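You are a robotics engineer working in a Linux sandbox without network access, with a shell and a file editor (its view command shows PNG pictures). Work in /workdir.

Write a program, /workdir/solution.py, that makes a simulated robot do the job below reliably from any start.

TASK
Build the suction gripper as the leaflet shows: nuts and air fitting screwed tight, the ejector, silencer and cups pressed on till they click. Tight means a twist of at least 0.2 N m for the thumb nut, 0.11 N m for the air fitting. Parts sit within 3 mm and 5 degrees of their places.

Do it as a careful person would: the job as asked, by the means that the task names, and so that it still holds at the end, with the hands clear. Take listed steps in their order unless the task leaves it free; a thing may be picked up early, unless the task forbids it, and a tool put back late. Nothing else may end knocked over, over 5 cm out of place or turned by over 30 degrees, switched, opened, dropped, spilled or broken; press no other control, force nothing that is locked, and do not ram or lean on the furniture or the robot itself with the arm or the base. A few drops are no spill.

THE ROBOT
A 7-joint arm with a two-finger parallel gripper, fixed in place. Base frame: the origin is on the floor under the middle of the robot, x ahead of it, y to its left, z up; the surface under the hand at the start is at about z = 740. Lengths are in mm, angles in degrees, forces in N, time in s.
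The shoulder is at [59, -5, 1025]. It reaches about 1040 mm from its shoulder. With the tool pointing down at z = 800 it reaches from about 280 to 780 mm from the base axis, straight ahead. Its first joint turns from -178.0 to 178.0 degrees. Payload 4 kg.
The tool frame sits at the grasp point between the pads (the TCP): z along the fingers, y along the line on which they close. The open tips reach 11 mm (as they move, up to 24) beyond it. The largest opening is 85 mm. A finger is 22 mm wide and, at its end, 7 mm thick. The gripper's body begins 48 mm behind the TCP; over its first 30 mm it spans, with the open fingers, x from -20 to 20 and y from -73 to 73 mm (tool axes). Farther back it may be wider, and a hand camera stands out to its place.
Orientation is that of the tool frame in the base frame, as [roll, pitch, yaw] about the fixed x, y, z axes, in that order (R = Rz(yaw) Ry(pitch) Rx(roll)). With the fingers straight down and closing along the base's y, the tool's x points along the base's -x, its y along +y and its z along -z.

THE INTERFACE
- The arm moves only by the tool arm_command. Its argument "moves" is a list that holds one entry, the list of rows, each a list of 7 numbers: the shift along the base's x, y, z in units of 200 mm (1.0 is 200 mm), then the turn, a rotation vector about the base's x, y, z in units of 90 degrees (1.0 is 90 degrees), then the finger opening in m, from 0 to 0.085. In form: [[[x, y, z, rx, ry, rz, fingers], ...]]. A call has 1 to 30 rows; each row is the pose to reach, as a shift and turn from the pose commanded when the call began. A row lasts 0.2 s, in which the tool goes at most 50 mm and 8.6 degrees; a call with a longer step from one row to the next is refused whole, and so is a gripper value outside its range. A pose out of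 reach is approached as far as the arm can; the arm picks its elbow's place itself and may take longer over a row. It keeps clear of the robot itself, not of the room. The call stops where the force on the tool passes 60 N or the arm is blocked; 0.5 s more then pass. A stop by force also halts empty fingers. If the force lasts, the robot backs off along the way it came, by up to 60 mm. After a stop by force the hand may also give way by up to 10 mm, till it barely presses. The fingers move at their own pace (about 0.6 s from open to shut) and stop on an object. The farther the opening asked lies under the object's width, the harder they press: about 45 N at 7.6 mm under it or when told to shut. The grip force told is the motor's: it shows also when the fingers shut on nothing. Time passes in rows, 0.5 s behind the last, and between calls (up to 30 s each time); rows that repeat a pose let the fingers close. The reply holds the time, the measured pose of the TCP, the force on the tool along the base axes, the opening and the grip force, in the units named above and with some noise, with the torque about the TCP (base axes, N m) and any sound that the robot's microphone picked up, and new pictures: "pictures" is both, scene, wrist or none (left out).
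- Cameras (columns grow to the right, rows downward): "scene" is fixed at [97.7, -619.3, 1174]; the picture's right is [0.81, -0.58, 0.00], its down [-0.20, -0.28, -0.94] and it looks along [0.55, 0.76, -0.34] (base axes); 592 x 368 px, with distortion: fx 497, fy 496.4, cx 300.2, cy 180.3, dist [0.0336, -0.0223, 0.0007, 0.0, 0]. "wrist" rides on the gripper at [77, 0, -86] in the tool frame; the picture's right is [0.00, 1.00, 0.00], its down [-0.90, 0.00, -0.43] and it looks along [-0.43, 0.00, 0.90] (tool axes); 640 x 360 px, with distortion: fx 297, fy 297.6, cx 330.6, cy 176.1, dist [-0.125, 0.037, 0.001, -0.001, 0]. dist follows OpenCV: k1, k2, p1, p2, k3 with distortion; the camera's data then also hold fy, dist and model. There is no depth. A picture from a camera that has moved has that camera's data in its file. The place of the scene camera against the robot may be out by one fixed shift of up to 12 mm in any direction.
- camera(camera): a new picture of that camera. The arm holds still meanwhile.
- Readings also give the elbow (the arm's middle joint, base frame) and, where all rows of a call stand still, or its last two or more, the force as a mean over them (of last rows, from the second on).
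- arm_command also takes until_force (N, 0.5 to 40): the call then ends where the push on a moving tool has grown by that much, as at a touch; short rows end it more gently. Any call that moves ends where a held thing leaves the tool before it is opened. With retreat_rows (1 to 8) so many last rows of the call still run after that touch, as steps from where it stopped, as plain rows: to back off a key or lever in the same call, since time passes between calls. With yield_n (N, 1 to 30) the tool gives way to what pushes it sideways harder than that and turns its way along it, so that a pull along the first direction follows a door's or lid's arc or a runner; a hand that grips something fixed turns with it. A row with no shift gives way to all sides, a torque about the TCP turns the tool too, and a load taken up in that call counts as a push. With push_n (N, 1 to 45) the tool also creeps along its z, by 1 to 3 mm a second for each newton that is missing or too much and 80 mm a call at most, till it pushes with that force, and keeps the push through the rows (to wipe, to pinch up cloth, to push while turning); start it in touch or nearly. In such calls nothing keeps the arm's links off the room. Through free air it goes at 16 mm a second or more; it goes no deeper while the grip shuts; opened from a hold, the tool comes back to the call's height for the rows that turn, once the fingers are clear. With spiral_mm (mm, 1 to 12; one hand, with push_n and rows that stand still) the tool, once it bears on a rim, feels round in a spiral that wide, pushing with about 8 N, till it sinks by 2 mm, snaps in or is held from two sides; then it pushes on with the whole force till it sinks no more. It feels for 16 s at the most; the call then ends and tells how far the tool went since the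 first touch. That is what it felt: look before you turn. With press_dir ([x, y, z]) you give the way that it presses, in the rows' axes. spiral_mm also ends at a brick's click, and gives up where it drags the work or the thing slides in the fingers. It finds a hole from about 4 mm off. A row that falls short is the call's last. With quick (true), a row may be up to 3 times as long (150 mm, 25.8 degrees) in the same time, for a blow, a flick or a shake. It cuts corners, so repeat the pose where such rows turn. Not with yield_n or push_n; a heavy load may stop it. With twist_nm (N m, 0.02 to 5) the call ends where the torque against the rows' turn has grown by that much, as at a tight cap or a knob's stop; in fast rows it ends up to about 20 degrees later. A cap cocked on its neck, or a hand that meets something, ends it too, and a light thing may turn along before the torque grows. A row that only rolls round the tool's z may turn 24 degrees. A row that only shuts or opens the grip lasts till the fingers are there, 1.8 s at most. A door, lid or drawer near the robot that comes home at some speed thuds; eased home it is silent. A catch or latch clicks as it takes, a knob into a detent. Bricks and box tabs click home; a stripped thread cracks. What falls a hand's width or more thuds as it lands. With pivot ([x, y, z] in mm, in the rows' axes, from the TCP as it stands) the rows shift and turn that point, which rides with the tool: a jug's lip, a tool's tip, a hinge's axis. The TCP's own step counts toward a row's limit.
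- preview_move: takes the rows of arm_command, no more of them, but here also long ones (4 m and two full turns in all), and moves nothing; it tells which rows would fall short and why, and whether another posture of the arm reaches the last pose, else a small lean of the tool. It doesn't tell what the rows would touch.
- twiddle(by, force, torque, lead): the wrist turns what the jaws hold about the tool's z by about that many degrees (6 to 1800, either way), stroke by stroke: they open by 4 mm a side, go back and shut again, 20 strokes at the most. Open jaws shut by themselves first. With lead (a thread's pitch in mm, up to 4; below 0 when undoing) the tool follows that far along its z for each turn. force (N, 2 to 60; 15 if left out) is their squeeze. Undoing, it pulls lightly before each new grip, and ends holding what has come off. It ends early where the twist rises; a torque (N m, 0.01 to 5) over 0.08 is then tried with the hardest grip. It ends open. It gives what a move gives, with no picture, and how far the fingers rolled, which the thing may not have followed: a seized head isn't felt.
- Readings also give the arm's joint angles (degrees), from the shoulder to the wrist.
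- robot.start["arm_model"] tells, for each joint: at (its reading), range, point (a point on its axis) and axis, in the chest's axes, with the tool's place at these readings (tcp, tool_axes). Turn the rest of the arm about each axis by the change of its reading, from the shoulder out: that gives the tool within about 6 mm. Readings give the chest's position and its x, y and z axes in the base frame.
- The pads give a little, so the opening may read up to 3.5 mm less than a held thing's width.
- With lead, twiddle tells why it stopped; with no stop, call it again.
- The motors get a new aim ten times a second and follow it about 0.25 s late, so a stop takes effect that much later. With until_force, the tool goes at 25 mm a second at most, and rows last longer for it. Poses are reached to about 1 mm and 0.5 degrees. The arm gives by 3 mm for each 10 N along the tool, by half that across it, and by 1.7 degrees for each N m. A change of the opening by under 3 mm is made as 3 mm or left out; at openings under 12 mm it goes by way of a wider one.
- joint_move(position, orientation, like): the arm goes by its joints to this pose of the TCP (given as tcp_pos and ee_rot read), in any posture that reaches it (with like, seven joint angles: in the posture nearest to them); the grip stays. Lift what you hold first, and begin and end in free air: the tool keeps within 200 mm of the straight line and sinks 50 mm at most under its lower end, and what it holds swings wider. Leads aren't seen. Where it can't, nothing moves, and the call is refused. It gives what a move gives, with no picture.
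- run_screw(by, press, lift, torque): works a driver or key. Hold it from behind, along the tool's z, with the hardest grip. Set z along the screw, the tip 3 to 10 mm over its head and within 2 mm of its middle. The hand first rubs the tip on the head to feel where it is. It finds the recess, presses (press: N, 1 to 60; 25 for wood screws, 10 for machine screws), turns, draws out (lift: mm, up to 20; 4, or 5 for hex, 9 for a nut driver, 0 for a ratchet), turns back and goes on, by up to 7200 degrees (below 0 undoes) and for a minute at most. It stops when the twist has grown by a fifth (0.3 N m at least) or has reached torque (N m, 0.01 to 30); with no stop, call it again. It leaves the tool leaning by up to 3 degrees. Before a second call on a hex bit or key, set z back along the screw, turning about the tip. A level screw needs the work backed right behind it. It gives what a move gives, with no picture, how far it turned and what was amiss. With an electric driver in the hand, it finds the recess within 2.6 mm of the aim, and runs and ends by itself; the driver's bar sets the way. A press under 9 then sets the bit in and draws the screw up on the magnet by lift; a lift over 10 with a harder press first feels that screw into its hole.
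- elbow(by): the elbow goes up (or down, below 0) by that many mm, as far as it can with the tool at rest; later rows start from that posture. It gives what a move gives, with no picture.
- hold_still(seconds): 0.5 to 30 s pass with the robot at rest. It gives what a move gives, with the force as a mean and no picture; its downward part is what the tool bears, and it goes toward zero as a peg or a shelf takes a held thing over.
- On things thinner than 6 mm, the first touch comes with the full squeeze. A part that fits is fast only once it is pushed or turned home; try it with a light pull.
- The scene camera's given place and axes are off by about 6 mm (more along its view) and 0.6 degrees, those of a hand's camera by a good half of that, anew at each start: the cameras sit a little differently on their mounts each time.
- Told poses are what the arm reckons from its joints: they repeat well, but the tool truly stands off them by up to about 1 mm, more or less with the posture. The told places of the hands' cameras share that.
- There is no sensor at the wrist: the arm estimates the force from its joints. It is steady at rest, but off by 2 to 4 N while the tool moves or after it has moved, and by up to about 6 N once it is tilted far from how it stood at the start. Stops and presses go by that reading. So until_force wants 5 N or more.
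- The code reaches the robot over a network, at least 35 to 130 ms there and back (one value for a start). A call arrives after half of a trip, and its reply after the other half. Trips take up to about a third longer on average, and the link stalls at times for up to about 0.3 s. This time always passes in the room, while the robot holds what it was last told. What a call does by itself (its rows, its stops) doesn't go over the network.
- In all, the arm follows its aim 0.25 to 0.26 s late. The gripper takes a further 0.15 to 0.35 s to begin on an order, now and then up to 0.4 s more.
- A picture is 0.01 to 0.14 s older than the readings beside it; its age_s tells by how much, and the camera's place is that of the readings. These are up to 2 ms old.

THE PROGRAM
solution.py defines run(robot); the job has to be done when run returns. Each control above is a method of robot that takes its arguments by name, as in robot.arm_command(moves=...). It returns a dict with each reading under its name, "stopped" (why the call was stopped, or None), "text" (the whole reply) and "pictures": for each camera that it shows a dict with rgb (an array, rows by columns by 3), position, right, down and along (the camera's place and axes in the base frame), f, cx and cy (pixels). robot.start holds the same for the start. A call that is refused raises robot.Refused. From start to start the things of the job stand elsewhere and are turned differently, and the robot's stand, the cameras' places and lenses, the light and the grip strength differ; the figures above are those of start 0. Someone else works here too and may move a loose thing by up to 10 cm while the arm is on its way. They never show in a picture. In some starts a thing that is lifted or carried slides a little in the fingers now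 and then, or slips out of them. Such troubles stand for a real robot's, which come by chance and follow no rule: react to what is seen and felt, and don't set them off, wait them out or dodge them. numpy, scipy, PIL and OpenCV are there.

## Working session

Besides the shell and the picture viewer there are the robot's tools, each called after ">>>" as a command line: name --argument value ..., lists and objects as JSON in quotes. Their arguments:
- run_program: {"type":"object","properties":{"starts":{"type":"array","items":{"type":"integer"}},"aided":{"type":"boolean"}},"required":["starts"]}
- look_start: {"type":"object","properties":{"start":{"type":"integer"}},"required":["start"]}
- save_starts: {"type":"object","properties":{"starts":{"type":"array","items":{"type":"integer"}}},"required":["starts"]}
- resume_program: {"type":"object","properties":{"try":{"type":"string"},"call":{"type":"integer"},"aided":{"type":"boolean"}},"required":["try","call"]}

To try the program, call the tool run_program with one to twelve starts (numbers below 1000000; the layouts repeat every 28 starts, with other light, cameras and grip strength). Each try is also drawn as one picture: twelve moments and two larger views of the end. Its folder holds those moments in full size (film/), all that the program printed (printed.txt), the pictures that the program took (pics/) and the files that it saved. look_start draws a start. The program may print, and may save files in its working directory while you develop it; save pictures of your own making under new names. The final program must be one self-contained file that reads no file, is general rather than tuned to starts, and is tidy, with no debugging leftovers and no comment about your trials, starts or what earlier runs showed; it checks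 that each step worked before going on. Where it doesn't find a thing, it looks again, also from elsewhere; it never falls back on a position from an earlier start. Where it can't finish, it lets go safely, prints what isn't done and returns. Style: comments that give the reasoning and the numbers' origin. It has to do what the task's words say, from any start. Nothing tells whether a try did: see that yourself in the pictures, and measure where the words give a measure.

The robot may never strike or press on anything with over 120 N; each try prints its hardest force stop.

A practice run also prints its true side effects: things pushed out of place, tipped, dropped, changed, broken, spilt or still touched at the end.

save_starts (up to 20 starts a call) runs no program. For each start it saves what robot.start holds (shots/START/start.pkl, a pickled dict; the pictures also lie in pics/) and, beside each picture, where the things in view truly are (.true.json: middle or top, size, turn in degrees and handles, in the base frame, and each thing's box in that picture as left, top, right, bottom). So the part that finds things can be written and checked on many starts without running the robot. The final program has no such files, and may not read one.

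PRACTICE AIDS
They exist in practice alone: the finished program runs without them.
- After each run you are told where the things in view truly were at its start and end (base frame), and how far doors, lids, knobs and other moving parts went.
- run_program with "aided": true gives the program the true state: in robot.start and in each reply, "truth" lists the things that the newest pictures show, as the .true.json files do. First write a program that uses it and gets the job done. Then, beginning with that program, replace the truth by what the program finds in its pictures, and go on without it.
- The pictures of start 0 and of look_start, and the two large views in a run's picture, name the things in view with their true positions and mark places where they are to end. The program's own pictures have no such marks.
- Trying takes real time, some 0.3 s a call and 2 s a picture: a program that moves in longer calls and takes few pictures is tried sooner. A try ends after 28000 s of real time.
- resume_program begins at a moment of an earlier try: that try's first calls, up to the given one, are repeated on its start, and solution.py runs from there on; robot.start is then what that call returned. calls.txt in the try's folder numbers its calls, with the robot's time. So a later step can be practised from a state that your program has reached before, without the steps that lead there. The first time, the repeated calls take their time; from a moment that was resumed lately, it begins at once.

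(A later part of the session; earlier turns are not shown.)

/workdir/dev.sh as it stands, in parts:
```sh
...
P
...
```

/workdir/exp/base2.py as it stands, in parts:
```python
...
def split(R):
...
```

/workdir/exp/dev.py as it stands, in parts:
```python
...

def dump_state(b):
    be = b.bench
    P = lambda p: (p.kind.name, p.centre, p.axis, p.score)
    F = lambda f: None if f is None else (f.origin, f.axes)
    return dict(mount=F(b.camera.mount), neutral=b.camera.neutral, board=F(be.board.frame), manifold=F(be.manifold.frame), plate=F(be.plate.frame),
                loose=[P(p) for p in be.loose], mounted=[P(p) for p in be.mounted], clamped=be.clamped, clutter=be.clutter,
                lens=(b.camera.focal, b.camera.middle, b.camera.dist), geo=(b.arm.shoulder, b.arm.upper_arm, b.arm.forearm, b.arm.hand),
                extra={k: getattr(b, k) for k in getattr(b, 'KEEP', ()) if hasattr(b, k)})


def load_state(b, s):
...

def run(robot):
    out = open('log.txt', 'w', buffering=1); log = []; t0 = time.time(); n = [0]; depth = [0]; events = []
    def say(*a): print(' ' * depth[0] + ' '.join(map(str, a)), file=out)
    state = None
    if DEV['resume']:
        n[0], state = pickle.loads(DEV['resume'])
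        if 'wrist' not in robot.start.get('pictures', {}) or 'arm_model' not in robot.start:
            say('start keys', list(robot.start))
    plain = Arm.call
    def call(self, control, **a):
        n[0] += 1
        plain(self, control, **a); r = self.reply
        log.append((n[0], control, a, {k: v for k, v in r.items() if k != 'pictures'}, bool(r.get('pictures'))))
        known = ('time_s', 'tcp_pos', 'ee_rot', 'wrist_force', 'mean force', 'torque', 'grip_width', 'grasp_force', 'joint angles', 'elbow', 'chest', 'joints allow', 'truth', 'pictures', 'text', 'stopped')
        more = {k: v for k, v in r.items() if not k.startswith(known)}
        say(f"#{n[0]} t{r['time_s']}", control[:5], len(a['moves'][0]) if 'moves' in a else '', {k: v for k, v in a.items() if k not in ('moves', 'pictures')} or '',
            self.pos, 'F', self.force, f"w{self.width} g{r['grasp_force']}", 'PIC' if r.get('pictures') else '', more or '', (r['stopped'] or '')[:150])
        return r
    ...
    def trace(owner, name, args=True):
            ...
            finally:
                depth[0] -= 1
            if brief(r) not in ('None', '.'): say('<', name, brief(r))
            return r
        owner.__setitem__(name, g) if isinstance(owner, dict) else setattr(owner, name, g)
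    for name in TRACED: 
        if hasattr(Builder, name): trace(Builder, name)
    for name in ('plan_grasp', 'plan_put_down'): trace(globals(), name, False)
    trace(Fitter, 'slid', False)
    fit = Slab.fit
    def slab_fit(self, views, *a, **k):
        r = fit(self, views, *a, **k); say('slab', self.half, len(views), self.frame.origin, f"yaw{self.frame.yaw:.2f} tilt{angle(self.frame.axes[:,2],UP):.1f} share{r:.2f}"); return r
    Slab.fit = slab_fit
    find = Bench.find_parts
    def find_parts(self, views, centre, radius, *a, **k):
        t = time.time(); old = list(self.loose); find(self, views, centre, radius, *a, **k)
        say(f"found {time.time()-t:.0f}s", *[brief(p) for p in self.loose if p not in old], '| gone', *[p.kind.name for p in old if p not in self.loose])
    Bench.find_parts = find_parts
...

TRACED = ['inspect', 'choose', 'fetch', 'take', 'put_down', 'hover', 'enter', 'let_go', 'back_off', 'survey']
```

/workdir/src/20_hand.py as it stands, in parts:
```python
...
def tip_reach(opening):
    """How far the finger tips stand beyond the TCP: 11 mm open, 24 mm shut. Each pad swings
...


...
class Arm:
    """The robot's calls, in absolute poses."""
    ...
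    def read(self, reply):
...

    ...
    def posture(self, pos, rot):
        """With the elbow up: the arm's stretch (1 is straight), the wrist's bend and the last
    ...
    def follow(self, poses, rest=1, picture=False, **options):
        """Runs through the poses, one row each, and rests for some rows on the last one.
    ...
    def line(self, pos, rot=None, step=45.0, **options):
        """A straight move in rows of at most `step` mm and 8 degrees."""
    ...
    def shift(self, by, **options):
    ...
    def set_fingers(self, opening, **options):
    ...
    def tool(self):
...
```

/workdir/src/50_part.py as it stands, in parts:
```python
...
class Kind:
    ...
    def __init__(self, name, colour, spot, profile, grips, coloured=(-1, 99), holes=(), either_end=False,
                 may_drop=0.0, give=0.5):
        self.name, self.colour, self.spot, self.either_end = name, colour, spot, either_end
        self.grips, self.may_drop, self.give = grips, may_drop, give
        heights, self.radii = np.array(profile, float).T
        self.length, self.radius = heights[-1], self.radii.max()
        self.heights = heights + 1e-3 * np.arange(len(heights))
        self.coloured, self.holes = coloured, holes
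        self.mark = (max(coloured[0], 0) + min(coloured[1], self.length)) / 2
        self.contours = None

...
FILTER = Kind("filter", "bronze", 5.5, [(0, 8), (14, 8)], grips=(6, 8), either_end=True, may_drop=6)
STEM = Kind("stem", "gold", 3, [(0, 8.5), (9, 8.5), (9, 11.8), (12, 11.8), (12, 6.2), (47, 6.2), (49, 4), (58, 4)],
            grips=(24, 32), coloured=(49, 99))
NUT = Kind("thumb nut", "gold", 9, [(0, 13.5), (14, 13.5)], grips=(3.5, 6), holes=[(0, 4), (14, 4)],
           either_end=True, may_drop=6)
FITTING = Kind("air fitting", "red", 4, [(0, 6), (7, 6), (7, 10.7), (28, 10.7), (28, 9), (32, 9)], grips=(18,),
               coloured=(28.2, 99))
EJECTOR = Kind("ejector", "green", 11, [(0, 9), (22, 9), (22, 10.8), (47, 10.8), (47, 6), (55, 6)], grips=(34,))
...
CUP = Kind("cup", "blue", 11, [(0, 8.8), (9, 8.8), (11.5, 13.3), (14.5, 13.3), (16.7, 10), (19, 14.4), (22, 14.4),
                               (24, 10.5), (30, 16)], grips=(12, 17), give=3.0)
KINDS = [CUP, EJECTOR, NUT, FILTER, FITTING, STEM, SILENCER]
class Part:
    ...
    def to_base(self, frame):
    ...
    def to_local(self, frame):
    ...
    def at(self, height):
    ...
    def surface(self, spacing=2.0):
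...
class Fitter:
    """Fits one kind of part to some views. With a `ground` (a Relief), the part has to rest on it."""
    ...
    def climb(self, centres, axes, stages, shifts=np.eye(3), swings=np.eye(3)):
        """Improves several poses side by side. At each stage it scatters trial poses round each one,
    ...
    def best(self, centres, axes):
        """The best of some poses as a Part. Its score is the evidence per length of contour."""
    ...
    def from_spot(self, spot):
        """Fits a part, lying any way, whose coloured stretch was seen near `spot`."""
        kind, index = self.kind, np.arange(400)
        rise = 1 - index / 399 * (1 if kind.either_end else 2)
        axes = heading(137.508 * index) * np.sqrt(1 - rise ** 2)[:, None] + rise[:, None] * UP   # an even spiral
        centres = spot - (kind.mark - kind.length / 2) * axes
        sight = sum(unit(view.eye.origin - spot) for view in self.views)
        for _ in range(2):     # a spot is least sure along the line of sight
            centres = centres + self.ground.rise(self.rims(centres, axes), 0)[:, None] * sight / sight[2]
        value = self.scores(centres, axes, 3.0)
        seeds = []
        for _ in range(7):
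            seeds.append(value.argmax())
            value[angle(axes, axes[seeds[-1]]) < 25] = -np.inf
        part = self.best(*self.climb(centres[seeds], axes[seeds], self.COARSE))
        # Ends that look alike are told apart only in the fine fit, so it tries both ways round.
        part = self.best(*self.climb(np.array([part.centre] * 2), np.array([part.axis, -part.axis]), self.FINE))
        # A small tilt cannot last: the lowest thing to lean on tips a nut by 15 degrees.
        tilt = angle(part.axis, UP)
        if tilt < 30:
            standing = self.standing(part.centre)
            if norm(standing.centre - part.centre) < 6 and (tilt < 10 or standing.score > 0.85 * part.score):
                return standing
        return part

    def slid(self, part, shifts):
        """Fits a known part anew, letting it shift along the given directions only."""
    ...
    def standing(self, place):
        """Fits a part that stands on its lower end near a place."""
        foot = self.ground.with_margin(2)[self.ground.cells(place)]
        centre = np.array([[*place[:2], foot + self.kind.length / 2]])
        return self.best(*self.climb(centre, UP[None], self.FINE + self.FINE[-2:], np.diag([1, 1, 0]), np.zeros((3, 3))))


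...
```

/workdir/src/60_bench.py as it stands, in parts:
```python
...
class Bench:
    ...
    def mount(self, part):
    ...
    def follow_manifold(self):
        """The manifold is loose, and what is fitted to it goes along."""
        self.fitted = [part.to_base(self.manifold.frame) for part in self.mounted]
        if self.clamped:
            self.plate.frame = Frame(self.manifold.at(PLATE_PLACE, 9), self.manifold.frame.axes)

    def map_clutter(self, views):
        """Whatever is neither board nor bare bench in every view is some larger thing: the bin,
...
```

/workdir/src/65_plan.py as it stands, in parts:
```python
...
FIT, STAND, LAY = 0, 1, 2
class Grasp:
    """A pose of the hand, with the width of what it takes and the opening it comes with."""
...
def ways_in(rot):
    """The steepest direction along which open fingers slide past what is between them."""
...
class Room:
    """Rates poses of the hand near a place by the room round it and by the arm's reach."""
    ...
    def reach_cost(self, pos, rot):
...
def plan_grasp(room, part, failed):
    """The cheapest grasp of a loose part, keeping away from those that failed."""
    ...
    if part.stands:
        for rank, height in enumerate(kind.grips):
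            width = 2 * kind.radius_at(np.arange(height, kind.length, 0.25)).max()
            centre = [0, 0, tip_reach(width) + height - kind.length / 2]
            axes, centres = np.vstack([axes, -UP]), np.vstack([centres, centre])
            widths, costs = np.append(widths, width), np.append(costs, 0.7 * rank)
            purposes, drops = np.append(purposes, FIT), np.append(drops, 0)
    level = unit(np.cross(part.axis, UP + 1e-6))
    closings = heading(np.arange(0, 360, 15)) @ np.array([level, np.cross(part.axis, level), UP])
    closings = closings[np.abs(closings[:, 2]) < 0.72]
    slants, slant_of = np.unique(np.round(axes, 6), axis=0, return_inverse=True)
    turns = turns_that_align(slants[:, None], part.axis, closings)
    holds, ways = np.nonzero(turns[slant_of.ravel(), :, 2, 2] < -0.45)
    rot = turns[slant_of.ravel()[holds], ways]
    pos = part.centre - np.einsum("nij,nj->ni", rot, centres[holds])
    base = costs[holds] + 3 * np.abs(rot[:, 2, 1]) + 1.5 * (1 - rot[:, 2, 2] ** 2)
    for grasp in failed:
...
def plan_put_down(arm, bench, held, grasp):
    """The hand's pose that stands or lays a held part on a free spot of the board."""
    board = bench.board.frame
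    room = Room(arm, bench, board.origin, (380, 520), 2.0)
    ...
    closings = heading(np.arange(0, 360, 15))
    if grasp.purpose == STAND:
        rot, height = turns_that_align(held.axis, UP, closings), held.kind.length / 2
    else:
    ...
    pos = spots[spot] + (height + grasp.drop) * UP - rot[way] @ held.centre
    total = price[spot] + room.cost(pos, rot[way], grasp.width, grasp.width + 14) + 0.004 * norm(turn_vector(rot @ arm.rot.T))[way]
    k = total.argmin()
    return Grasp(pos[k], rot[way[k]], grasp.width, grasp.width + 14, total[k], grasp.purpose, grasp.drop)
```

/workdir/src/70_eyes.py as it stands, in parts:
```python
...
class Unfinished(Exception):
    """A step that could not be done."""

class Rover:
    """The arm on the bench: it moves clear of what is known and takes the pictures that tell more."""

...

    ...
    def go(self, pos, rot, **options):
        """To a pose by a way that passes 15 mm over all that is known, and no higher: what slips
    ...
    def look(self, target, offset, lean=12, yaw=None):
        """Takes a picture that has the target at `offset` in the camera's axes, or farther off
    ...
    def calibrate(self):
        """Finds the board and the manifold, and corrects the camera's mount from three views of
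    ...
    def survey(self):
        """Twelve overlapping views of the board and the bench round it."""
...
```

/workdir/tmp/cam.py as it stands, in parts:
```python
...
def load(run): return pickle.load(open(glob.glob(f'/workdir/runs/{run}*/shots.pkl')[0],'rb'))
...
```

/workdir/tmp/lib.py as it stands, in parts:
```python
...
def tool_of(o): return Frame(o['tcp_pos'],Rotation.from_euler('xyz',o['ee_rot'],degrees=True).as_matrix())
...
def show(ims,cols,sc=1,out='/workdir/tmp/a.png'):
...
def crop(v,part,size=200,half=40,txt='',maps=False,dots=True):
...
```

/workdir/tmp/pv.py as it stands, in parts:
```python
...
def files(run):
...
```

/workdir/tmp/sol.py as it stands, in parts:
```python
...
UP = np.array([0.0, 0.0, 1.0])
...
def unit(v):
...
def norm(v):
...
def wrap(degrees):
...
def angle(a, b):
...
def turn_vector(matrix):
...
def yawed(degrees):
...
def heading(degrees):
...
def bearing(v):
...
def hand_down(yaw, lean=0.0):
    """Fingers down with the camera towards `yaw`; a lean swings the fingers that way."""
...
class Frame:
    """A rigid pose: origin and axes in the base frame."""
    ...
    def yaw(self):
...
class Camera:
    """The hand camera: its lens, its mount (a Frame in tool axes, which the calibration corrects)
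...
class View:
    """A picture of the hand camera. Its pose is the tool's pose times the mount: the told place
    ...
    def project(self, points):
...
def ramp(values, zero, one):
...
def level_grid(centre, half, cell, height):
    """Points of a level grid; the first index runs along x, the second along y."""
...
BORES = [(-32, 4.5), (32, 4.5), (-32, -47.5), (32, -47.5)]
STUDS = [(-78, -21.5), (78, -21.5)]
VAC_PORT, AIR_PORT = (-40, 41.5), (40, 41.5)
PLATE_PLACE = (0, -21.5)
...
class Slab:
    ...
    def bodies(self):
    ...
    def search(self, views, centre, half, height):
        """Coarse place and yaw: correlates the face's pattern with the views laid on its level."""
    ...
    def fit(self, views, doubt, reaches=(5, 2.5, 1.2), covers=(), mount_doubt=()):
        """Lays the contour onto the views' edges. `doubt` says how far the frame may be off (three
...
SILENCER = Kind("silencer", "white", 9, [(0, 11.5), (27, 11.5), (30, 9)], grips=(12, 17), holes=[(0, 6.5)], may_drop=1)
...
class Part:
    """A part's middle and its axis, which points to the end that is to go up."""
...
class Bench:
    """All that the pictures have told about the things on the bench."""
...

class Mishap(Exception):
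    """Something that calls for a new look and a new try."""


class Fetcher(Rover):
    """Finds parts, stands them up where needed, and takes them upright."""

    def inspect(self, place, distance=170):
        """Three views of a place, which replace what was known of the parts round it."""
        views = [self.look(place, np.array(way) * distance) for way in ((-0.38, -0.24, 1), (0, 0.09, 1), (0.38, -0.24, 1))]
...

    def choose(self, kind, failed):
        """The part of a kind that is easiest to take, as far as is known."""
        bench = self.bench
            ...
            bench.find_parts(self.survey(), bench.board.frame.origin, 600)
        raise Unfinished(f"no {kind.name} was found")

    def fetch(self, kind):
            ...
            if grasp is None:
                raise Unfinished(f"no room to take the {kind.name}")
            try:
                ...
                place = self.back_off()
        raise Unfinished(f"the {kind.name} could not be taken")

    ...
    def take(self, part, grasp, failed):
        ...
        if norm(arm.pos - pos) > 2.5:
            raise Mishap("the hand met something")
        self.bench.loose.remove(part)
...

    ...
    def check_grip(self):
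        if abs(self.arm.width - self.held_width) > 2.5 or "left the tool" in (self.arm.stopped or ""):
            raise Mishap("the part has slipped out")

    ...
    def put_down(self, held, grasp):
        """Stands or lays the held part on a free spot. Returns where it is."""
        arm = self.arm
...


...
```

>>> run_program --starts '[0]' --aided true

```text
start 0: the program ran to its end; ended at 468 s after 191 calls; force stops 0; side effects: sg cup0 on the floor; picture: runs/011_start0/film.png
truly, at the start (base frame, mm): gripper manifold middle [654.0, 30.0, 778.0], turned -90.0 degrees; bronze filter middle [431.0, 300.0, 747.0], turned 100.0 degrees; cup stem middle [651.0, -94.0, 779.0], turned 66.0 degrees; bronze filter middle [693.0, 228.0, 757.0], turned 151.0 degrees; cup stem middle [531.0, -93.0, 779.0], turned -131.0 degrees; bronze filter middle [431.0, 108.0, 747.0], turned -111.0 degrees; cup stem middle [455.0, 255.0, 779.0], turned 21.0 degrees; bronze filter middle [432.0, 149.0, 747.0], turned 57.0 degrees; cup stem middle [577.0, 354.0, 769.0], turned 102.0 degrees; clamp plate middle [493.0, 30.0, 770.0], turned -90.0 degrees; thumb nut middle [705.0, 350.0, 749.0], turned -33.0 degrees; thumb nut middle [477.0, 329.0, 757.0], turned -59.0 degrees; air fitting middle [766.0, -36.0, 761.0], turned -131.0 degrees; ejector cartridge middle [595.0, -126.0, 761.0], turned 65.0 degrees; silencer middle [558.0, -180.0, 765.0], turned -90.0 degrees; suction cup middle [460.0, -181.0, 765.0], turned 164.0 degrees
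truly, at the end (base frame, mm): gripper manifold middle [654.0, 31.0, 778.0], turned -92.0 degrees; bronze filter middle [431.0, 300.0, 747.0], turned 100.0 degrees; cup stem middle [606.0, 1.0, 807.0], turned 66.0 degrees; bronze filter middle [693.0, 228.0, 757.0], turned 151.0 degrees; cup stem middle [531.0, -93.0, 779.0], turned -131.0 degrees; bronze filter middle [431.0, 108.0, 747.0], turned -111.0 degrees; cup stem middle [455.0, 255.0, 779.0], turned 21.0 degrees; bronze filter middle [432.0, 149.0, 747.0], turned 57.0 degrees; cup stem middle [577.0, 354.0, 769.0], turned 102.0 degrees; clamp plate middle [493.0, 30.0, 770.0], turned -90.0 degrees; thumb nut middle [705.0, 351.0, 749.0], turned -32.0 degrees; thumb nut middle [477.0, 329.0, 757.0], turned -59.0 degrees; air fitting middle [767.0, -36.0, 761.0], turned -131.0 degrees; ejector cartridge middle [697.0, 70.0, 793.0], turned 94.0 degrees; silencer middle [558.0, -180.0, 765.0], turned -90.0 degrees; suction cup middle [590.0, 669.0, 14.0], turned 68.0 degrees
FAILED Unfinished('the cup could not be taken')
step 2 calls 191 sim 468.4 real 484 #81 the fingers hold something else; #90 the fingers hold something else; #99 the fingers hold something else; #108 the fingers hold something else; #117 the fingers hold something else; #132 the fingers hold something else; #141 the fingers hold something else; #150 the fingers hold something else; #165 the fingers hold something else; #174 the fingers hold something else; #183 the fingers hold something else; #191 the cup could not be taken
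```

```bash
cd /workdir; cat > tmp/lg.sh <<'E'
#!/bin/sh
# lg.sh run from to [width]: compact log between calls
awk -v a="#$2" -v b="#$3" '$1==a{p=1} p{print} $1==b{exit}' /workdir/runs/$1/log.txt | sed "s/stopped in row \([0-9]*\): the force on the tool changed.*/STOP\1/; s/arm_c //; s/'until_force'/uf/; s/  */ /g; s/\[ /[/g" | grep -v "^ *[<>] inspect\|< back_off\|> back_off\|< fetch\|> take" | cut -c1-${4:-170}
E
chmod +x tmp/lg.sh; tmp/lg.sh 011_start0 36 52; echo; tmp/lg.sh 011_start0 78 91;  grep -B1 "!! take" runs/011_start0/log.txt | grep "#" | cut -c1-100
```

```text
 #36 t108.7 5 [453.9 296.8 854. ] F [1.2 0.3 0.4] w84.8 g0.0 PIC 
 found 1s <ejector [533.4 268.3 777.6] ax[0 0 100] s0.35> | gone ejector
 < plan_grasp <G0 [533.4 268.3 808.2] lean0 yaw-75 w22/35 c0.0 d0.0>
 #37 t114.6 17 [533.7 268.6 832.9] F [-0.3 -0.1 0.4] w34.8 g0.0 PIC 
 < slid <ejector [532.4 269.8 777.6] ax[0 0 100] s0.33>
 #38 t116.9 8 {uf: 9} [532.3 269.5 812.9] F [1.6 -0.1 2.6] w34.8 g0.1 
 #39 t118.5 5 {uf: 8} [532.4 269.9 808.6] F [1.5 0. 2.1] w34.8 g0.0 
 #40 t119.9 1 [532.3 269.8 808.7] F [1.5 0.1 2.2] w21.6 g43.8 
 #41 t121.1 3 [532.4 270.1 820.5] F [-0.2 -0.1 -1.4] w21.6 g44.9 
 < take <ejector [0.1 0. 31. ] ax[0 0 -100] s0.33>
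> hover <ejector [0.1 0. 31. ] ax[0 0 -100] s0.33> (-40,41.50) 0 -22
 #42 t124.1 10 [694.7 71. 852.4] F [1.3 -0.3 1.1] w21.6 g44.2 PIC 
 slab [95. 63.1] 1 [653.2 30.4 788.1] yaw-90.02 tilt0.0 share0.78
 < slid <ejector [695.1 69.2 821.4] ax[0 0 100] s0.41>
< hover ([694.7 70.4 846.6],.)
#43 t125.2 2 [695.5 70.1 850.3] F [1.4 -0.7 1.2] w21.6 g44.5 
#44 t127.7 24 {uf: 6} [694.8 70.9 844.4] F [0.9 -0.3 2.4] w21.6 g45.3 STOP10
#45 t128.7 2 [694.6 69.2 850.6] F [0.8 0.3 -0.2] w21.6 g44.2 
#46 t131.1 24 {uf: 6} [695.2 69.9 845.4] F [0. -0.2 2.2] w21.6 g44.8 STOP8
#47 t132.1 2 [693.7 71.4 850.1] F [0.8 -1.8 -0.3] w21.6 g44.8 
#48 t135.5 24 {uf: 6} [694.6 71.8 839.1] F [0.3 -1.1 2.1] w21.6 g45.0 STOP14
#49 t138.8 13 {'push_n': 8} [694.5 71.9 838.3] F [-0.4 -0.5 6.9] w21.6 g44.8 PIC 
#50 t142.0 13 {'push_n': 14} [694.6 71.5 830.5] F [-1.7 -0.5 11.7] w21.6 g44.6 PIC 
#51 t145.2 13 {'push_n': 20} [695.3 71.6 824.5] F [-3.7 -0.8 17.9] w21.6 g45.1 PIC {'heard': 'snap'} 
#52 t148.5 13 {'push_n': 26} [695.6 71.7 824.3] F [-6.5 -1.4 25.1] w21.6 g45.0 PIC 

 #78 t217.9 9 [665.5 -251.3 805.2] F [-0.6 0.3 1.5] w45.2 g0.1 PIC 
 < slid <cup [663.3 -246.9 767.4] ax[23 -45 86] s0.34>
 #79 t220.0 7 {uf: 9} [665.9 -250.7 785.8] F [0.4 -1.5 1.7] w45.2 g0.0 
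 #80 t221.6 5 {uf: 8} [665.7 -250.8 780.7] F [0.3 -1. 1.9] w45.2 g0.1 
 #81 t223.5 1 [666. -250.8 782. ] F [0.2 -0.7 2.7] w20.4 g44.8 
 !! take Mishap('the fingers hold something else')
 #82 t224.8 1 [665.8 -250.8 780.8] F [0.2 -0.6 2.2] w29.2 g0.8 
 #83 t226.2 4 [665.9 -251. 810.5] F [-0.1 0.5 -0.9] w29.2 g1.4 
 #84 t228.6 8 [591.2 -288.1 836.1] F [1.2 0.6 -0.2] w85.2 g0.0 PIC 
 #85 t230.4 5 [665.4 -249.5 821.1] F [0.5 -0.2 0.8] w85.2 g0.1 PIC 
 #86 t232.2 5 [640.4 -169.4 836.2] F [1.3 1. 0.8] w85.2 g0.0 PIC 
 found 1s <cup [652.8 -261.1 765. ] ax[0 0 100] s0.60> <cup [731.8 -235.4 765. ] ax[0 0 100] s0.60> | gone cup
 < plan_grasp <G0 [652.8 -261.1 785.5] lean0 yaw-120 w32/45 c0.0 d0.0>
 #87 t238.1 16 [652.7 -260.9 810.5] F [-0.1 2.3 -0.3] w45.2 g0.0 PIC 
 < slid <cup [652.7 -260.6 765. ] ax[0 0 100] s0.49>
 #88 t240.3 8 {uf: 9} [652.5 -261.1 790.5] F [0.7 0.2 1.6] w45.2 g0.1 
 #89 t242.0 5 {uf: 8} [652.4 -261. 785. ] F [0.7 0.3 1.6] w45.2 g0.0 
 #90 t243.7 1 [653. -260.9 786.8] F [0.8 0.9 1.4] w20.4 g44.0 
 !! take Mishap('the fingers hold something else')
 #91 t244.9 1 [652.7 -260.7 785.4] F [1. 0.9 0.7] w29.2 g0.8 
  #81 t223.5 arm_c 1  [ 666.  -250.8  782. ] F [ 0.2 -0.7  2.7] w20.4 g44.8   
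  #90 t243.7 arm_c 1  [ 653.  -260.9  786.8] F [0.8 0.9 1.4] w20.4 g44.0   
  #99 t265.6 arm_c 1  [ 650.5 -262.5  786.6] F [0.1 0.3 2.2] w20.4 g45.2   
  #108 t285.9 arm_c 1  [ 644.1 -261.4  788.5] F [0.3 0.1 3.3] w20.8 g45.1   
  #117 t303.3 arm_c 1  [ 630.9 -274.6  791.9] F [0.  0.2 2.2] w20.8 g44.6   
  #132 t341.1 arm_c 1  [ 569.7 -265.3  786.5] F [0.1 0.3 1.4] w20.4 g44.9   
  #141 t361.1 arm_c 1  [ 561.3 -267.9  786.6] F [ 0.8 -0.6  1.9] w20.4 g45.2   
  #150 t380.0 arm_c 1  [ 553.9 -272.3  787.2] F [-0.7  0.3  2.8] w20.4 g44.6   
  #165 t415.3 arm_c 1  [ 460.  -180.   786.4] F [-0.6  0.8  1.5] w20.4 g44.7   
  #174 t435.1 arm_c 1  [ 455.7 -182.6  786.9] F [0.5 0.4 2.2] w20.4 g44.9   
  #183 t452.6 arm_c 1  [ 448.9 -189.7  779.4] F [-0.1  0.7  3. ] w20.4 g44.3   
```

```bash
cd /workdir; tmp/lg.sh 011_start0 74 78 260 | grep -v "^ *#"; tmp/lg.sh 011_start0 53 57; python3 tmp/pv.py 3 0.66 - 011_start0:75 76 77 78 87 60
```

```text
=== STEP 3 press cup (32,-47.50) 48 40
> fetch cup
 > choose cup ()
 < plan_grasp <G0 [664.6 -249.4 785.5] lean0 yaw-120 w32/45 c0.0 d0.0>
 < plan_grasp <G0 [731.6 -235.2 785.5] lean0 yaw-120 w32/45 c2.6 d0.0>
 < plan_grasp <G0 [569.4 -265.6 785.5] lean0 yaw-135 w32/45 c0.0 d0.0>
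 < plan_grasp <G0 [459.1 -180.4 785.5] lean0 yaw-120 w32/45 c0.0 d0.0>
 < choose <cup [664.6 -249.4 765. ] ax[0 0 100] s0.47>
 found 2s <cup [731.8 -235.2 765. ] ax[0 0 100] s0.60> <cup [662.1 -243.9 767.4] ax[23 -45 86] s0.38> | gone cup cup
 < plan_grasp <G1 [665.7 -251. 780.7] lean0 yaw-63 w32/45 c12.6 d0.0>
#53 t151.7 13 {'push_n': 32} [695.8 71.7 824.3] F [-8.8 -1.9 31.4] w21.6 g44.9 PIC 
#54 t154.9 13 {'push_n': 38} [696.2 71.9 823.8] F [-10.2 -1.5 37.1] w21.6 g45.0 PIC 
#55 t158.2 13 {'push_n': 44} [696.9 71.7 818.6] F [-11.7 -2.2 41.8] w21.6 g44.4 PIC 
#56 t161.4 13 {'push_n': 2} [696.4 71.4 818.7] F [2.9 -1. 6.7] w21.6 g44.9 PIC 
> let_go ejector (-40,41.50) -22
 #57 t163.1 1 [696.1 71.3 818.8] F [0.3 -1.6 1.4] w31.2 g0.1 
```

View /workdir/tmp/a.png

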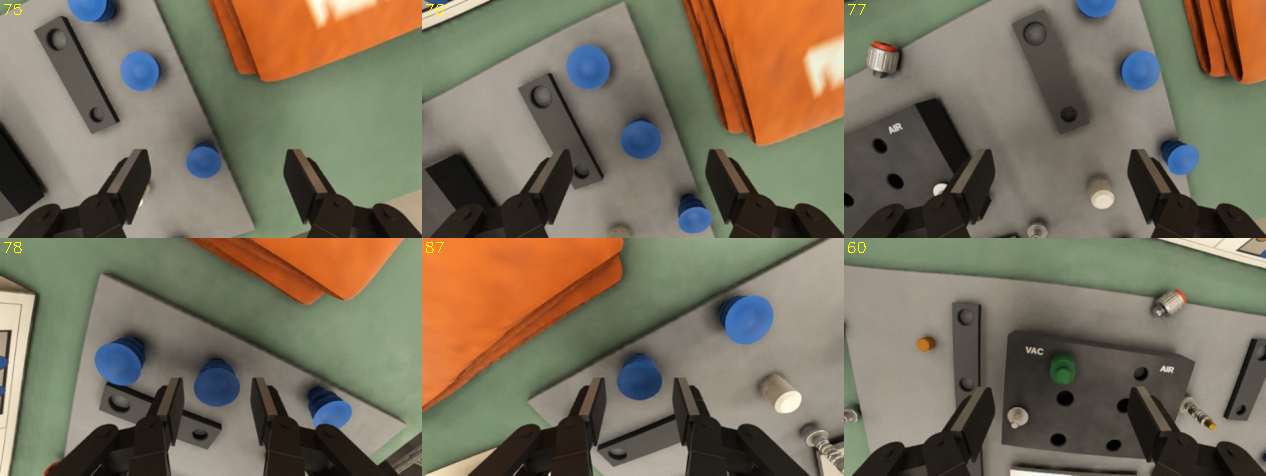

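```bash
cd /workdir
cat > tmp/h2.py <<'E'
import re,sys,glob,numpy as np
np.set_printoptions(precision=1,suppress=True)
A=lambda s:np.array(s.split(),float); R={}
for f in sys.argv[1:]:
    L=open(f'/workdir/runs/{f}/log.txt').read().split('\n'); mode=None
    for l in L:
        m=re.search(r'> take <([a-z ]+) \[(.*?)\] .*?<G(\d) .*? lean(\d+) yaw(-?\d+)',l)
        if m: mode='take'; kind,c,yaw,lean=m[1],A(m[2]),np.radians(float(m[5])),int(m[4])
        m=re.search(r'#\d+ t\S+ arm_c \d+ .*?\[(.*?)\] F',l)
        if m: tcp=A(m[1]); n=int(l.split()[0][1:])
        if '> hover' in l: mode='hover'; held=A(re.search(r'\[(.*?)\]',l)[1])
        m=re.search(r'< slid <([a-z ]+) \[(.*?)\].* s(-?[\d.]+)',l)
        if m and mode=='take' and lean==0:
            d=A(m[2])-c; R.setdefault((kind,'pre'),[]).append(f"{d[0]*np.cos(yaw)+d[1]*np.sin(yaw):.1f},{d[0]*np.sin(yaw)-d[1]*np.cos(yaw):.1f}")
        if m and mode=='hover':
            import pickle; log={r[0]:r[3] for r in pickle.load(open(f'/workdir/runs/{f}/log.pkl','rb'))}; y=np.radians(log[n]['ee_rot'][2]); d=A(m[2])-tcp
            R.setdefault((kind,'hand'),[]).append(f"{d[0]*np.cos(y)+d[1]*np.sin(y)-held[0]:.1f}({m[3]})")
for k in sorted(R): print(k,' '.join(R[k]))
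E
python3 tmp/h2.py 010_start0 010_start14 011_start0
```

```text
('air fitting', 'hand') 0.7(0.49) 0.8(0.44)
('air fitting', 'pre') 0.1,0.1 -0.4,0.0
('cup', 'pre') 3.2,0.3 -0.4,0.3 -0.9,0.6 0.1,0.3 -0.3,0.3 0.2,0.1 0.0,-0.1 -0.3,0.1 -0.3,0.2
('ejector', 'hand') 2.1(0.40) 2.1(0.47) 1.7(0.41)
('ejector', 'pre') -1.6,0.2 -1.5,-0.0 -1.7,0.6
('filter', 'hand') 1.1(0.28) 0.6(0.20) 0.9(0.22) 0.5(0.28) 0.2(0.29) 0.7(0.34) 0.6(0.34) 0.8(0.30)
('filter', 'pre') -0.4,-0.2 0.1,-0.0 0.1,-0.3 -0.9,0.3 -0.9,0.1 -1.0,0.3 -1.0,0.3 -0.8,0.2
('silencer', 'hand') 0.0(0.14)
('silencer', 'pre') -0.1,0.0 -0.4,0.1
('stem', 'hand') 0.4(0.48) 0.4(0.51) -0.0(0.51) 0.2(0.49) 0.2(0.51) -0.2(0.45) -0.2(0.47) -0.3(0.45) 0.4(0.53)
('stem', 'pre') -0.7,0.3 -0.7,-0.2 -0.6,-0.0 -0.1,0.4 -0.9,-0.3 -0.4,0.1 -0.8,-0.0 -1.1,0.3 -0.8,0.0
('thumb nut', 'hand') -0.1(0.46) 1.8(0.38) -0.0(0.33) 0.7(0.41)
('thumb nut', 'pre') -0.3,-0.2 -0.4,-0.5 -0.3,-0.3 -0.9,0.5
```

```bash
cd /workdir; cat > tmp/rl.py <<'E'
from lib import *
from pv import files
import json
_d=open('/workdir/exp/dev.py').read(); exec(_d[_d.index('def dump_state'):_d.index('def run(')])
class Run:
    """A logged try: r.view(call), r.truth(call), r.state(k)."""
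    def __init__(s,name,state=None):
        s.dir=glob.glob(f'/workdir/runs/{name}')[0]; s.F=files(name); s.log={l[0]:l for l in pickle.load(open(s.dir+'/log.pkl','rb'))}
        ks=sorted(int(f.split('_')[-1][:-4]) for f in glob.glob(s.dir+'/state_*.pkl')); s.ks=ks; s.state(state or ks[0])
    def state(s,k):
        st=pickle.load(open(f'{s.dir}/state_{k}.pkl','rb'))[1]
        s.camera=Camera.__new__(Camera); s.camera.focal,s.camera.middle,s.camera.dist=st['lens']; s.bench=Bench(); load_state(s,st)
        s.arm=Arm.__new__(Arm); s.arm.shoulder,s.arm.upper_arm,s.arm.forearm,s.arm.hand=st['geo']; s.arm.pos=np.array([500,0,900.]); s.arm.rot=hand_down(0.)
    def view(s,n):
        o=s.log[n][3]; return View(s.camera,cv2.imread(s.F[n])[:,:,::-1],tool_of(o),max(1,o['grip_width']))
    def truth(s,n,name=''): return [t for t in s.log[n][3].get('truth',[]) if name in t['name']]
E
cat > tmp/w1.py <<'E'
from rl import *
ims=[]
for run,n,p in (('010_start0',317,Part(SILENCER,[557.4,-179.1,765],UP)),('010_start0',315,Part(SILENCER,[557.4,-179.1,765],UP)),('010_start14',366,Part(SILENCER,[519.8,19,761.7],[-.25,-.97,0])),('010_start14',364,Part(SILENCER,[519.8,19,761.7],[-.25,-.97,0]))):
    r=Run(run); v=r.view(n); ims+=[crop(v,p,180,35),crop(v,p,180,35,maps=True,dots=False)]
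    sm=cv2.GaussianBlur(v.rgb.astype('f4'),(0,0),1); L=np.log((sm+8)/v.camera.neutral); W=L[...,0]-L[...,2]; G=L[...,1]-(L[...,0]+L[...,2])/2
    c=v.project(p.centre)
    for d in ((0,0),(0,12),(0,-12),(45,0),(-45,0)):
        q=(c+d).astype(int); print(d,int(v.grey[q[1],q[0]]),round(W[q[1],q[0]],2),round(G[q[1],q[0]],2),end=' | ')
    print()
show(ims,8)
E
cd tmp; python3 w1.py
```

```text
(0, 0) 153 0.13 0.02 | (0, 12) 143 0.14 0.02 | (0, -12) 128 0.15 0.03 | (45, 0) 89 0.03 0.01 | (-45, 0) 92 0.04 0.0 | 
(0, 0) 201 0.11 0.03 | (0, 12) 202 0.1 0.03 | (0, -12) 174 0.15 0.02 | (45, 0) 119 0.02 0.0 | (-45, 0) 113 0.03 0.0 | 
(0, 0) 121 0.17 0.03 | (0, 12) 231 0.07 0.01 | (0, -12) 116 0.17 0.02 | (45, 0) 180 -0.02 -0.01 | (-45, 0) 182 -0.02 0.0 | 
(0, 0) 205 0.15 0.02 | (0, 12) 191 0.16 0.02 | (0, -12) 194 0.15 0.02 | (45, 0) 109 0.07 0.02 | (-45, 0) 119 0.01 0.01 | 
```

View /workdir/tmp/a.png

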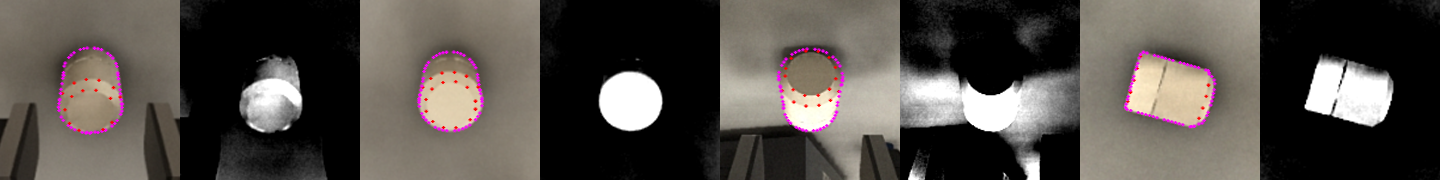

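```bash
cd /workdir; cat > src/80_fetch.py <<'E'


# ---------------------------------------------------------------- getting a part into the hand

class Fetcher(Rover):
    """Finds parts, stands them up where needed, and takes them upright."""

    def __init__(self, robot):
        super().__init__(robot)
        self.held = self.grasp = None        # the part in the hand, in tool axes, and its grasp
        self.held_width = 0.0

    def inspect(self, place, distance=170):
        """Three views of a place, which replace what was known of the parts round it."""
        views = [self.look(place, np.array(way) * distance) for way in ((-0.4, -0.25, 1), (0, 0.4, 1.1), (0.4, -0.25, 1))]
        self.bench.find_parts(views, place, 0.42 * distance)

    def plan(self, part, failed):
        return plan_grasp(Room(self.arm, self.bench, part.centre, leave_out=part), part, failed)

    def choose(self, kind, failed):
        """The part of a kind that is easiest to take, as far as is known."""
        bench = self.bench
        for attempt in range(3):
            parts = [part for part in bench.loose if part.kind is kind]
            if parts:
                grasps = [self.plan(part, failed) for part in parts]
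                costs = [(grasp.cost if grasp else 99) + 30 * ramp(part.score, 0.27, 0.2) for part, grasp in zip(parts, grasps)]
                return parts[int(np.argmin(costs))]
            bench.find_parts(self.survey(), bench.board.frame.origin, 600)
        raise Unfinished(f"no {kind.name} was found")

    def fetch(self, kind):
        """Ends with a part upright in the hand."""
        bench, failed = self.bench, []
        place = None
        for _ in range(14):
            if place is None:
                place = self.choose(kind, failed).centre
            self.inspect(place)
            near = [part for part in bench.loose if part.kind is kind and norm(part.centre - place) < 45]
            if not near:
                self.inspect(place, 330)
                place = None
                continue
            part = min(near, key=lambda part: norm(part.centre - place))
            grasp = self.plan(part, failed)
            if grasp is None:
                raise Unfinished(f"no room to take the {kind.name}")
            try:
                failed.append(grasp)
                self.take(part, grasp)
                failed.pop()
                if grasp.purpose == FIT:
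                    return
                place = self.put_down()
            except Mishap:
                place = self.recover()
        raise Unfinished(f"the {kind.name} could not be taken")

    def recover(self):
        """Empties the hand after a mishap, and returns the place where the part may be."""
        arm = self.arm
        place = np.array([*arm.pos[:2], self.bench.level + 20])
        if self.held is not None and self.holding():
            try:
                arm.shift(20 * UP, step=6)
                return self.put_down()
            except Mishap:
                place = np.array([*arm.pos[:2], self.bench.level + 20])
        self.release(max(self.grasp.opening, arm.width + 8) if self.grasp else arm.width)
        return place

    def release(self, opening, rise=30):
        arm = self.arm
        self.held, self.grasp, self.load = None, None, np.zeros((0, 3))
        arm.set_fingers(opening)
        arm.shift(rise * ways_in(arm.rot), step=15)

    def take(self, part, grasp):
        arm, kind = self.arm, part.kind
        self.grasp, arm.opening = grasp, grasp.opening
        self.approach(grasp.pos, grasp.rot, ways_in(grasp.rot))
        self.bench.loose.remove(part)
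        held = part.to_local(arm.tool)
        arm.set_fingers(0)
        if not -2.5 - kind.squash < arm.width - grasp.width < 2:
            raise Mishap("the fingers do not hold what they should")
        held.centre[1], held.axis = 0, unit(held.axis * [1, 0, 1])         # the pads centre it
        held.centre[2] += tip_reach(arm.width) - tip_reach(grasp.width)   # and carry it along
        self.held, self.held_width, self.load = held, arm.width, held.surface(4)
        arm.shift(12 * UP, step=6)
        self.check_grip()

    def approach(self, pos, rot, way):
        """To a pose from 20 mm off along `way`, feeling for what may be in the fingers' way."""
        arm = self.arm
        self.go(pos + 20 * way, rot)
        if arm.line(pos + 6 * way, rot, step=4, rest=1, until_force=9):
            arm.line(pos, rot, step=2, rest=2, until_force=8)
        if norm(arm.pos - pos) > 2.5:
            raise Mishap("the hand met something")

    def holding(self):
        return abs(self.arm.width - self.held_width) < 3

    def check_grip(self):
        if not self.holding():
            raise Mishap("the part has slipped out")

    def carry(self, pos, rot, **options):
        self.go(pos, rot, **options)
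        self.check_grip()

    def put_down(self):
        """Stands or lays the held part on a free spot. Returns where it is."""
        arm, held, grasp = self.arm, self.held, self.grasp
        goal = plan_put_down(arm, self.bench, held, grasp)
        self.carry(goal.pos + 8 * UP, goal.rot, rest=2)
        arm.line(goal.pos - (0 if grasp.drop else 4) * UP, goal.rot, step=1.5, rest=2, until_force=6)
        self.check_grip()
        part = held.to_base(arm.tool)
        self.release(goal.opening)
        self.bench.loose.append(part)
        return part.centre
E
cat > src/90_build.py <<'E'


# ---------------------------------------------------------------- building the gripper

# Where to try next when a part bears on the rim of its seat, in the tool's x and y. The pads
# centre a part along y, so most of the doubt is along x.
TAPS = [(0, 0), (0.9, 0), (-0.9, 0), (0, 0.9), (0, -0.9), (1.8, 0), (-1.8, 0), (1, 1), (-1, -1), (1, -1), (-1, 1)]


class Builder(Fetcher):

    def take_stock(self):
        arm, bench = self.arm, self.bench
        self.calibrate()
        arm.opening = 0.0
        top = bench.manifold.at(PLATE_PLACE, tip_reach(0))
        arm.line(top + 8 * UP, rest=3)
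        arm.line(top - 8 * UP, step=1.2, rest=0, until_force=6)
        bench.manifold.frame = Frame([*bench.manifold.frame.origin[:2], arm.pos[2] - tip_reach(0)], yawed(bench.manifold.frame.yaw))
        arm.shift(90 * UP)
        views = self.survey()
        bench.manifold.fit(self.calibration + views, (3, 3, 0.01, 0.05, 0.05, 1), (3, 2, 1.2), mount_doubt=(3, 3, 3, 0.6, 0.6, 0.6))
        bench.board.frame.origin[2] = bench.manifold.frame.origin[2] - 38
        bench.board.fit(views, (5, 5, 0.01, 0.01, 0.01, 2), (5, 3, 2))
        bench.plate.search(views, bench.board.frame.origin, (300, 440), bench.level + 24)
        bench.plate.fit(views, (10, 10, 10, 20, 20, 5), (14, 10, 7, 5, 3, 2, 1.2))
        bench.map_clutter(views + self.calibration[:2])
        bench.find_parts(views, bench.board.frame.origin, 600)

    def find_manifold(self, view, covers=()):
        bench = self.bench
        covers = [*covers, *(part.surface(4) for part in bench.fitted), *bench.plate.bodies()]
        share = bench.manifold.fit([view], (3, 3, 0.01, 0.01, 0.01, 3), covers=covers)
        bench.follow_manifold()
        return share

    def see_hold(self, view):
        arm = self.arm
        held = self.held.to_base(arm.tool)
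        fitter, plane = Fitter(held.kind, [view]), arm.rot.T * [[1], [0], [1]]
        level = fitter.slid(held, arm.rot.T * [[1], [0], [0]]).to_local(arm.tool)
        free = fitter.best(*fitter.climb(held.centre[None], held.axis[None], Fitter.COARSE + Fitter.FINE, plane, plane)).to_local(arm.tool)
        return self.held, level, free

    def hover(self, place, mouth, home, roll=0):
        """Carries the held part over its seat. Returns the pose at which it would touch the mouth."""
        arm, bench, foot = self.arm, self.bench, self.held.at(0)
        rot = hand_down(np.arange(0, 360, 15.0))
        pos = bench.manifold.at(place, home) - rot @ foot
        cost = Room(arm, bench, pos[0]).cost(pos, rot, arm.width, self.grasp.opening) + 0.004 * norm(turn_vector(rot @ arm.rot.T))
        cost += 50 * (arm.posture(pos, rot)[2] + roll > 150)
        rot = rot[cost.argmin()]
        self.carry(bench.manifold.at(place, mouth + 6) - rot @ foot, rot, rest=3, picture=True)
        view = self.view()
        self.find_manifold(view, [arm.tool.to_base(self.load)])
        self.see_hold(view)
        return bench.manifold.at(place, mouth) - rot @ foot, rot

    def taps(self, pos, rot, depth):
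        """Lowers what is held by up to `depth` under a pose, at one spot after another round it.
        After each touch it yields how deep it got."""
        arm = self.arm
        for tap in TAPS:
            aim = pos + rot @ [*tap, 0]
            arm.line(aim + 4 * UP, rot)
            arm.line(aim - depth * UP, rot, step=1.3, rest=2, until_force=6)
            self.check_grip()
            yield pos[2] - arm.pos[2]
            arm.line([*arm.aim.origin[:2], pos[2] + 4], step=6)
        raise Mishap("the part does not go in")

    def enter(self, pos, rot, depth, enough):
        return next(deep for deep in self.taps(pos, rot, depth) if deep > enough)

    def let_go(self, place, home):
        kind = self.held.kind
        self.release(self.grasp.opening, 0)
        self.bench.mount(Part(kind, [*place, home + kind.length / 2], UP))
        self.arm.shift(45 * UP, step=15, rest=2, picture=True)

    def fit_filter(self, place):
        self.fetch(FILTER)
        self.enter(*self.hover(place, 0, -4), 4.5, 3)
        self.let_go(place, -24)

    def fit_stem(self, place):
        self.fetch(STEM)
        self.enter(*self.hover(place, 0, -10), 13, 7.5)
        self.let_go(place, -10)

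    def fit_plate(self):
        arm, bench, plate = self.arm, self.bench, self.bench.plate
        views = [self.look(plate.frame.origin, np.array(way) * 200) for way in ((-0.38, -0.24, 1), (0.38, -0.24, 1))]
        plate.fit(views, (5, 5, 5, 10, 10, 5), (7, 5, 3, 2, 1.2))
        rot = plate.frame.axes @ hand_down(np.array([0.0, 180.0]))
        pos = plate.at((0, 0), 4 + tip_reach(12))
        rot = rot[Room(arm, bench, pos, leave_out=plate).cost(np.array([pos, pos]), rot, 12, 26).argmin()]
        arm.opening = 26.0
        self.approach(pos, rot, -rot[:, 2])
        arm.set_fingers(0)
        self.held_width = arm.width
        held = Frame(arm.tool.to_local(plate.frame.origin), arm.rot.T @ plate.frame.axes)
        self.load = arm.tool.to_local(plate.frame.to_base(np.vstack([level_grid((0, 0), plate.half, 4, z).reshape(-1, 3) for z in (0, -6)])))
        plate.frame = Frame([0, 0, 0], np.eye(3))
        arm.shift(15 * UP, step=6)
        rot = bench.manifold.frame.axes @ hand_down(np.array([0.0, 180.0]))
        pos = bench.manifold.at(PLATE_PLACE, 49 + 6 + 6) - rot @ held.origin
        k = Room(arm, bench, pos[0]).reach_cost(pos, rot).argmin()
        self.carry(pos[k], rot[k], rest=3, picture=True)
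        view = self.view()
        plate.frame = Frame(arm.tool.to_base(held.origin), arm.rot @ held.axes)
        plate.fit([view], (3, 3, 0.3, 1, 1, 2))
        self.find_manifold(view)
        held = Frame(arm.tool.to_local(plate.frame.origin), arm.rot.T @ plate.frame.axes)
        rot = yawed(wrap(2 * (bench.manifold.frame.yaw - plate.frame.yaw)) / 2) @ rot[k]
        pos = bench.manifold.at(PLATE_PLACE, 10) - rot @ held.origin
        arm.line(pos + 49 * UP, rot)
        arm.line(pos - 3 * UP, rot, step=2.5, rest=2, until_force=7)
        self.release(24, 0)
        bench.clamped = True
        bench.follow_manifold()
        arm.shift(60 * UP, step=15, rest=2, picture=True)

    def screw(self, kind, place, mouth, home, lead, torque):
        arm = self.arm
        self.fetch(kind)
        pos, rot = self.hover(place, mouth, home, 200)
        self.enter(pos, rot, 6, -5)
        arm.follow([(arm.aim.origin, arm.aim.axes @ yawed(k)) for k in range(20, 201, 20)], push_n=5)
        low = arm.aim.origin
        arm.shift(2.5 * UP, step=1.3, rest=3)
        arm.line(low)
        for _ in range(4):
            arm.call("twiddle", by=1800, torque=torque, lead=lead)
            if arm.stopped:
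                break
        self.measure()
        self.let_go(place, home)

    def measure(self):
        pass

    def press(self, kind, place, mouth, home):
        arm = self.arm
        self.fetch(kind)
        pos, rot = self.hover(place, mouth, home)
        self.enter(pos, rot, mouth - home, 3)
        for force in (10, 15, 20, 25, 30, 34):
            arm.shift(0, rest=12, push_n=force)
            if "heard" in arm.reply:
                break
        arm.shift(0, rest=6, push_n=2)
        self.let_go(place, home)

    def do(self, step, *details):
        for _ in range(4):
            try:
                return step(*details)
            except Mishap:
                self.inspect(self.recover(), 330)
        raise Unfinished("too many mishaps")

    def steps(self):
        return [(self.take_stock,),
                *((self.fit_filter, place) for place in BORES),
                *((self.fit_stem, place) for place in BORES),
                (self.fit_plate,),
                *((self.screw, NUT, place, 19, 10, 1.25, 0.3) for place in STUDS),
                (self.screw, FITTING, AIR_PORT, 0, -8, 1.0, 0.17),
                (self.press, EJECTOR, VAC_PORT, 0, -22),
                (self.press, SILENCER, VAC_PORT, 33, 25),
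                *((self.press, CUP, place, 48, 40) for place in BORES)]
E
python3 - <<'E'
def sub(path,a,b,cnt=1):
    s=open(path).read(); assert a in s,(path,a); open(path,'w').write(s.replace(a,b,cnt))
p='/workdir/src/70_eyes.py'
sub(p,'''class Rover:''','''class Mishap(Exception):
    """Something that calls for a new look and a new try."""


class Rover:''')
p='/workdir/src/50_part.py'
sub(p,"may_drop=0.0, give=0.5):","may_drop=0.0, give=0.5, squash=0.0):")
sub(p,"self.grips, self.may_drop, self.give = grips, may_drop, give","self.grips, self.may_drop, self.give, self.squash = grips, may_drop, give, squash")
sub(p,"grips=(12, 17), give=3.0)","grips=(12, 17), give=3.0, squash=14.0)")
sub(p,"grips=(3.5, 6), holes","grips=(5.5, 7), holes")
sub(p,'''        tilt = angle(part.axis, UP)
        if tilt < 30:
            standing = self.standing(part.centre)
            if norm(standing.centre - part.centre) < 6 and (tilt < 10 or standing.score > 0.85 * part.score):
                return standing
        return part
''','''        standing = self.standing(part.at(kind.mark))
        if norm(standing.at(kind.mark) - part.at(kind.mark)) < kind.radius + 4 and (
                angle(part.axis, UP) < 10 or standing.score > 0.85 * part.score):
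            return standing
        return part
''')
sub(p,"self.FINE + self.FINE[-2:], np.diag([1, 1, 0])","self.COARSE[1::2] + self.FINE + self.FINE[-2:], np.diag([1, 1, 0])")
p='/workdir/src/65_plan.py'
sub(p,"    if grasp.purpose == STAND:\n        rot, height","    if grasp.purpose != LAY:\n        rot, height")
sub(p,"room.cost(pos, rot[way], grasp.width, grasp.width + 14)","room.cost(pos, rot[way], grasp.width, opening)")
sub(p,"    return Grasp(pos[k], rot[way[k]], grasp.width, grasp.width + 14,","    return Grasp(pos[k], rot[way[k]], grasp.width, opening,")
sub(p,"    closings = heading(np.arange(0, 360, 15))\n    if","    closings, opening = heading(np.arange(0, 360, 15)), 2 * held.kind.radius + 12\n    if")
sub('/workdir/src/60_bench.py',"PLATE_PLACE, 9)","PLATE_PLACE, 10)")
sub('/workdir/exp/dev.py',"TRACED = ['inspect', 'choose', 'fetch', 'take', 'put_down', 'hover', 'enter', 'let_go', 'back_off', 'survey']","TRACED = ['inspect', 'choose', 'fetch', 'take', 'put_down', 'hover', 'enter', 'let_go', 'recover', 'survey', 'see_hold']")
sub('/workdir/exp/dev.py',"    trace(Fitter, 'slid', False)\n","")
sub('/workdir/exp/dev.py',"""f"w{self.width} g{r['grasp_force']}",""","""f"w{self.width} g{r['grasp_force']}", f"Tz{r['torque'][2]} yaw{r['ee_rot'][2]}" if control == 'twiddle' or 'twist_nm' in a else '',""")
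E
cat > exp/x2.py <<'E'

def measure(self):
    """How much twist the part bears without turning."""
    arm = self.arm
    arm.opening = arm.width
    arm.line(arm.aim.origin, hand_down(bearing(arm.pos - arm.shoulder)), rest=2)
    arm.set_fingers(0)
    arm.shift(0, rest=3, twist_nm=4, picture=True)
    for k in range(6):
        arm.line(arm.aim.origin, arm.aim.axes @ yawed(1.0), rest=3, twist_nm=4, picture=(k == 5))
Builder.measure = measure
E
X=exp/x2.py ./dev.sh
```

```text
(no output)
```

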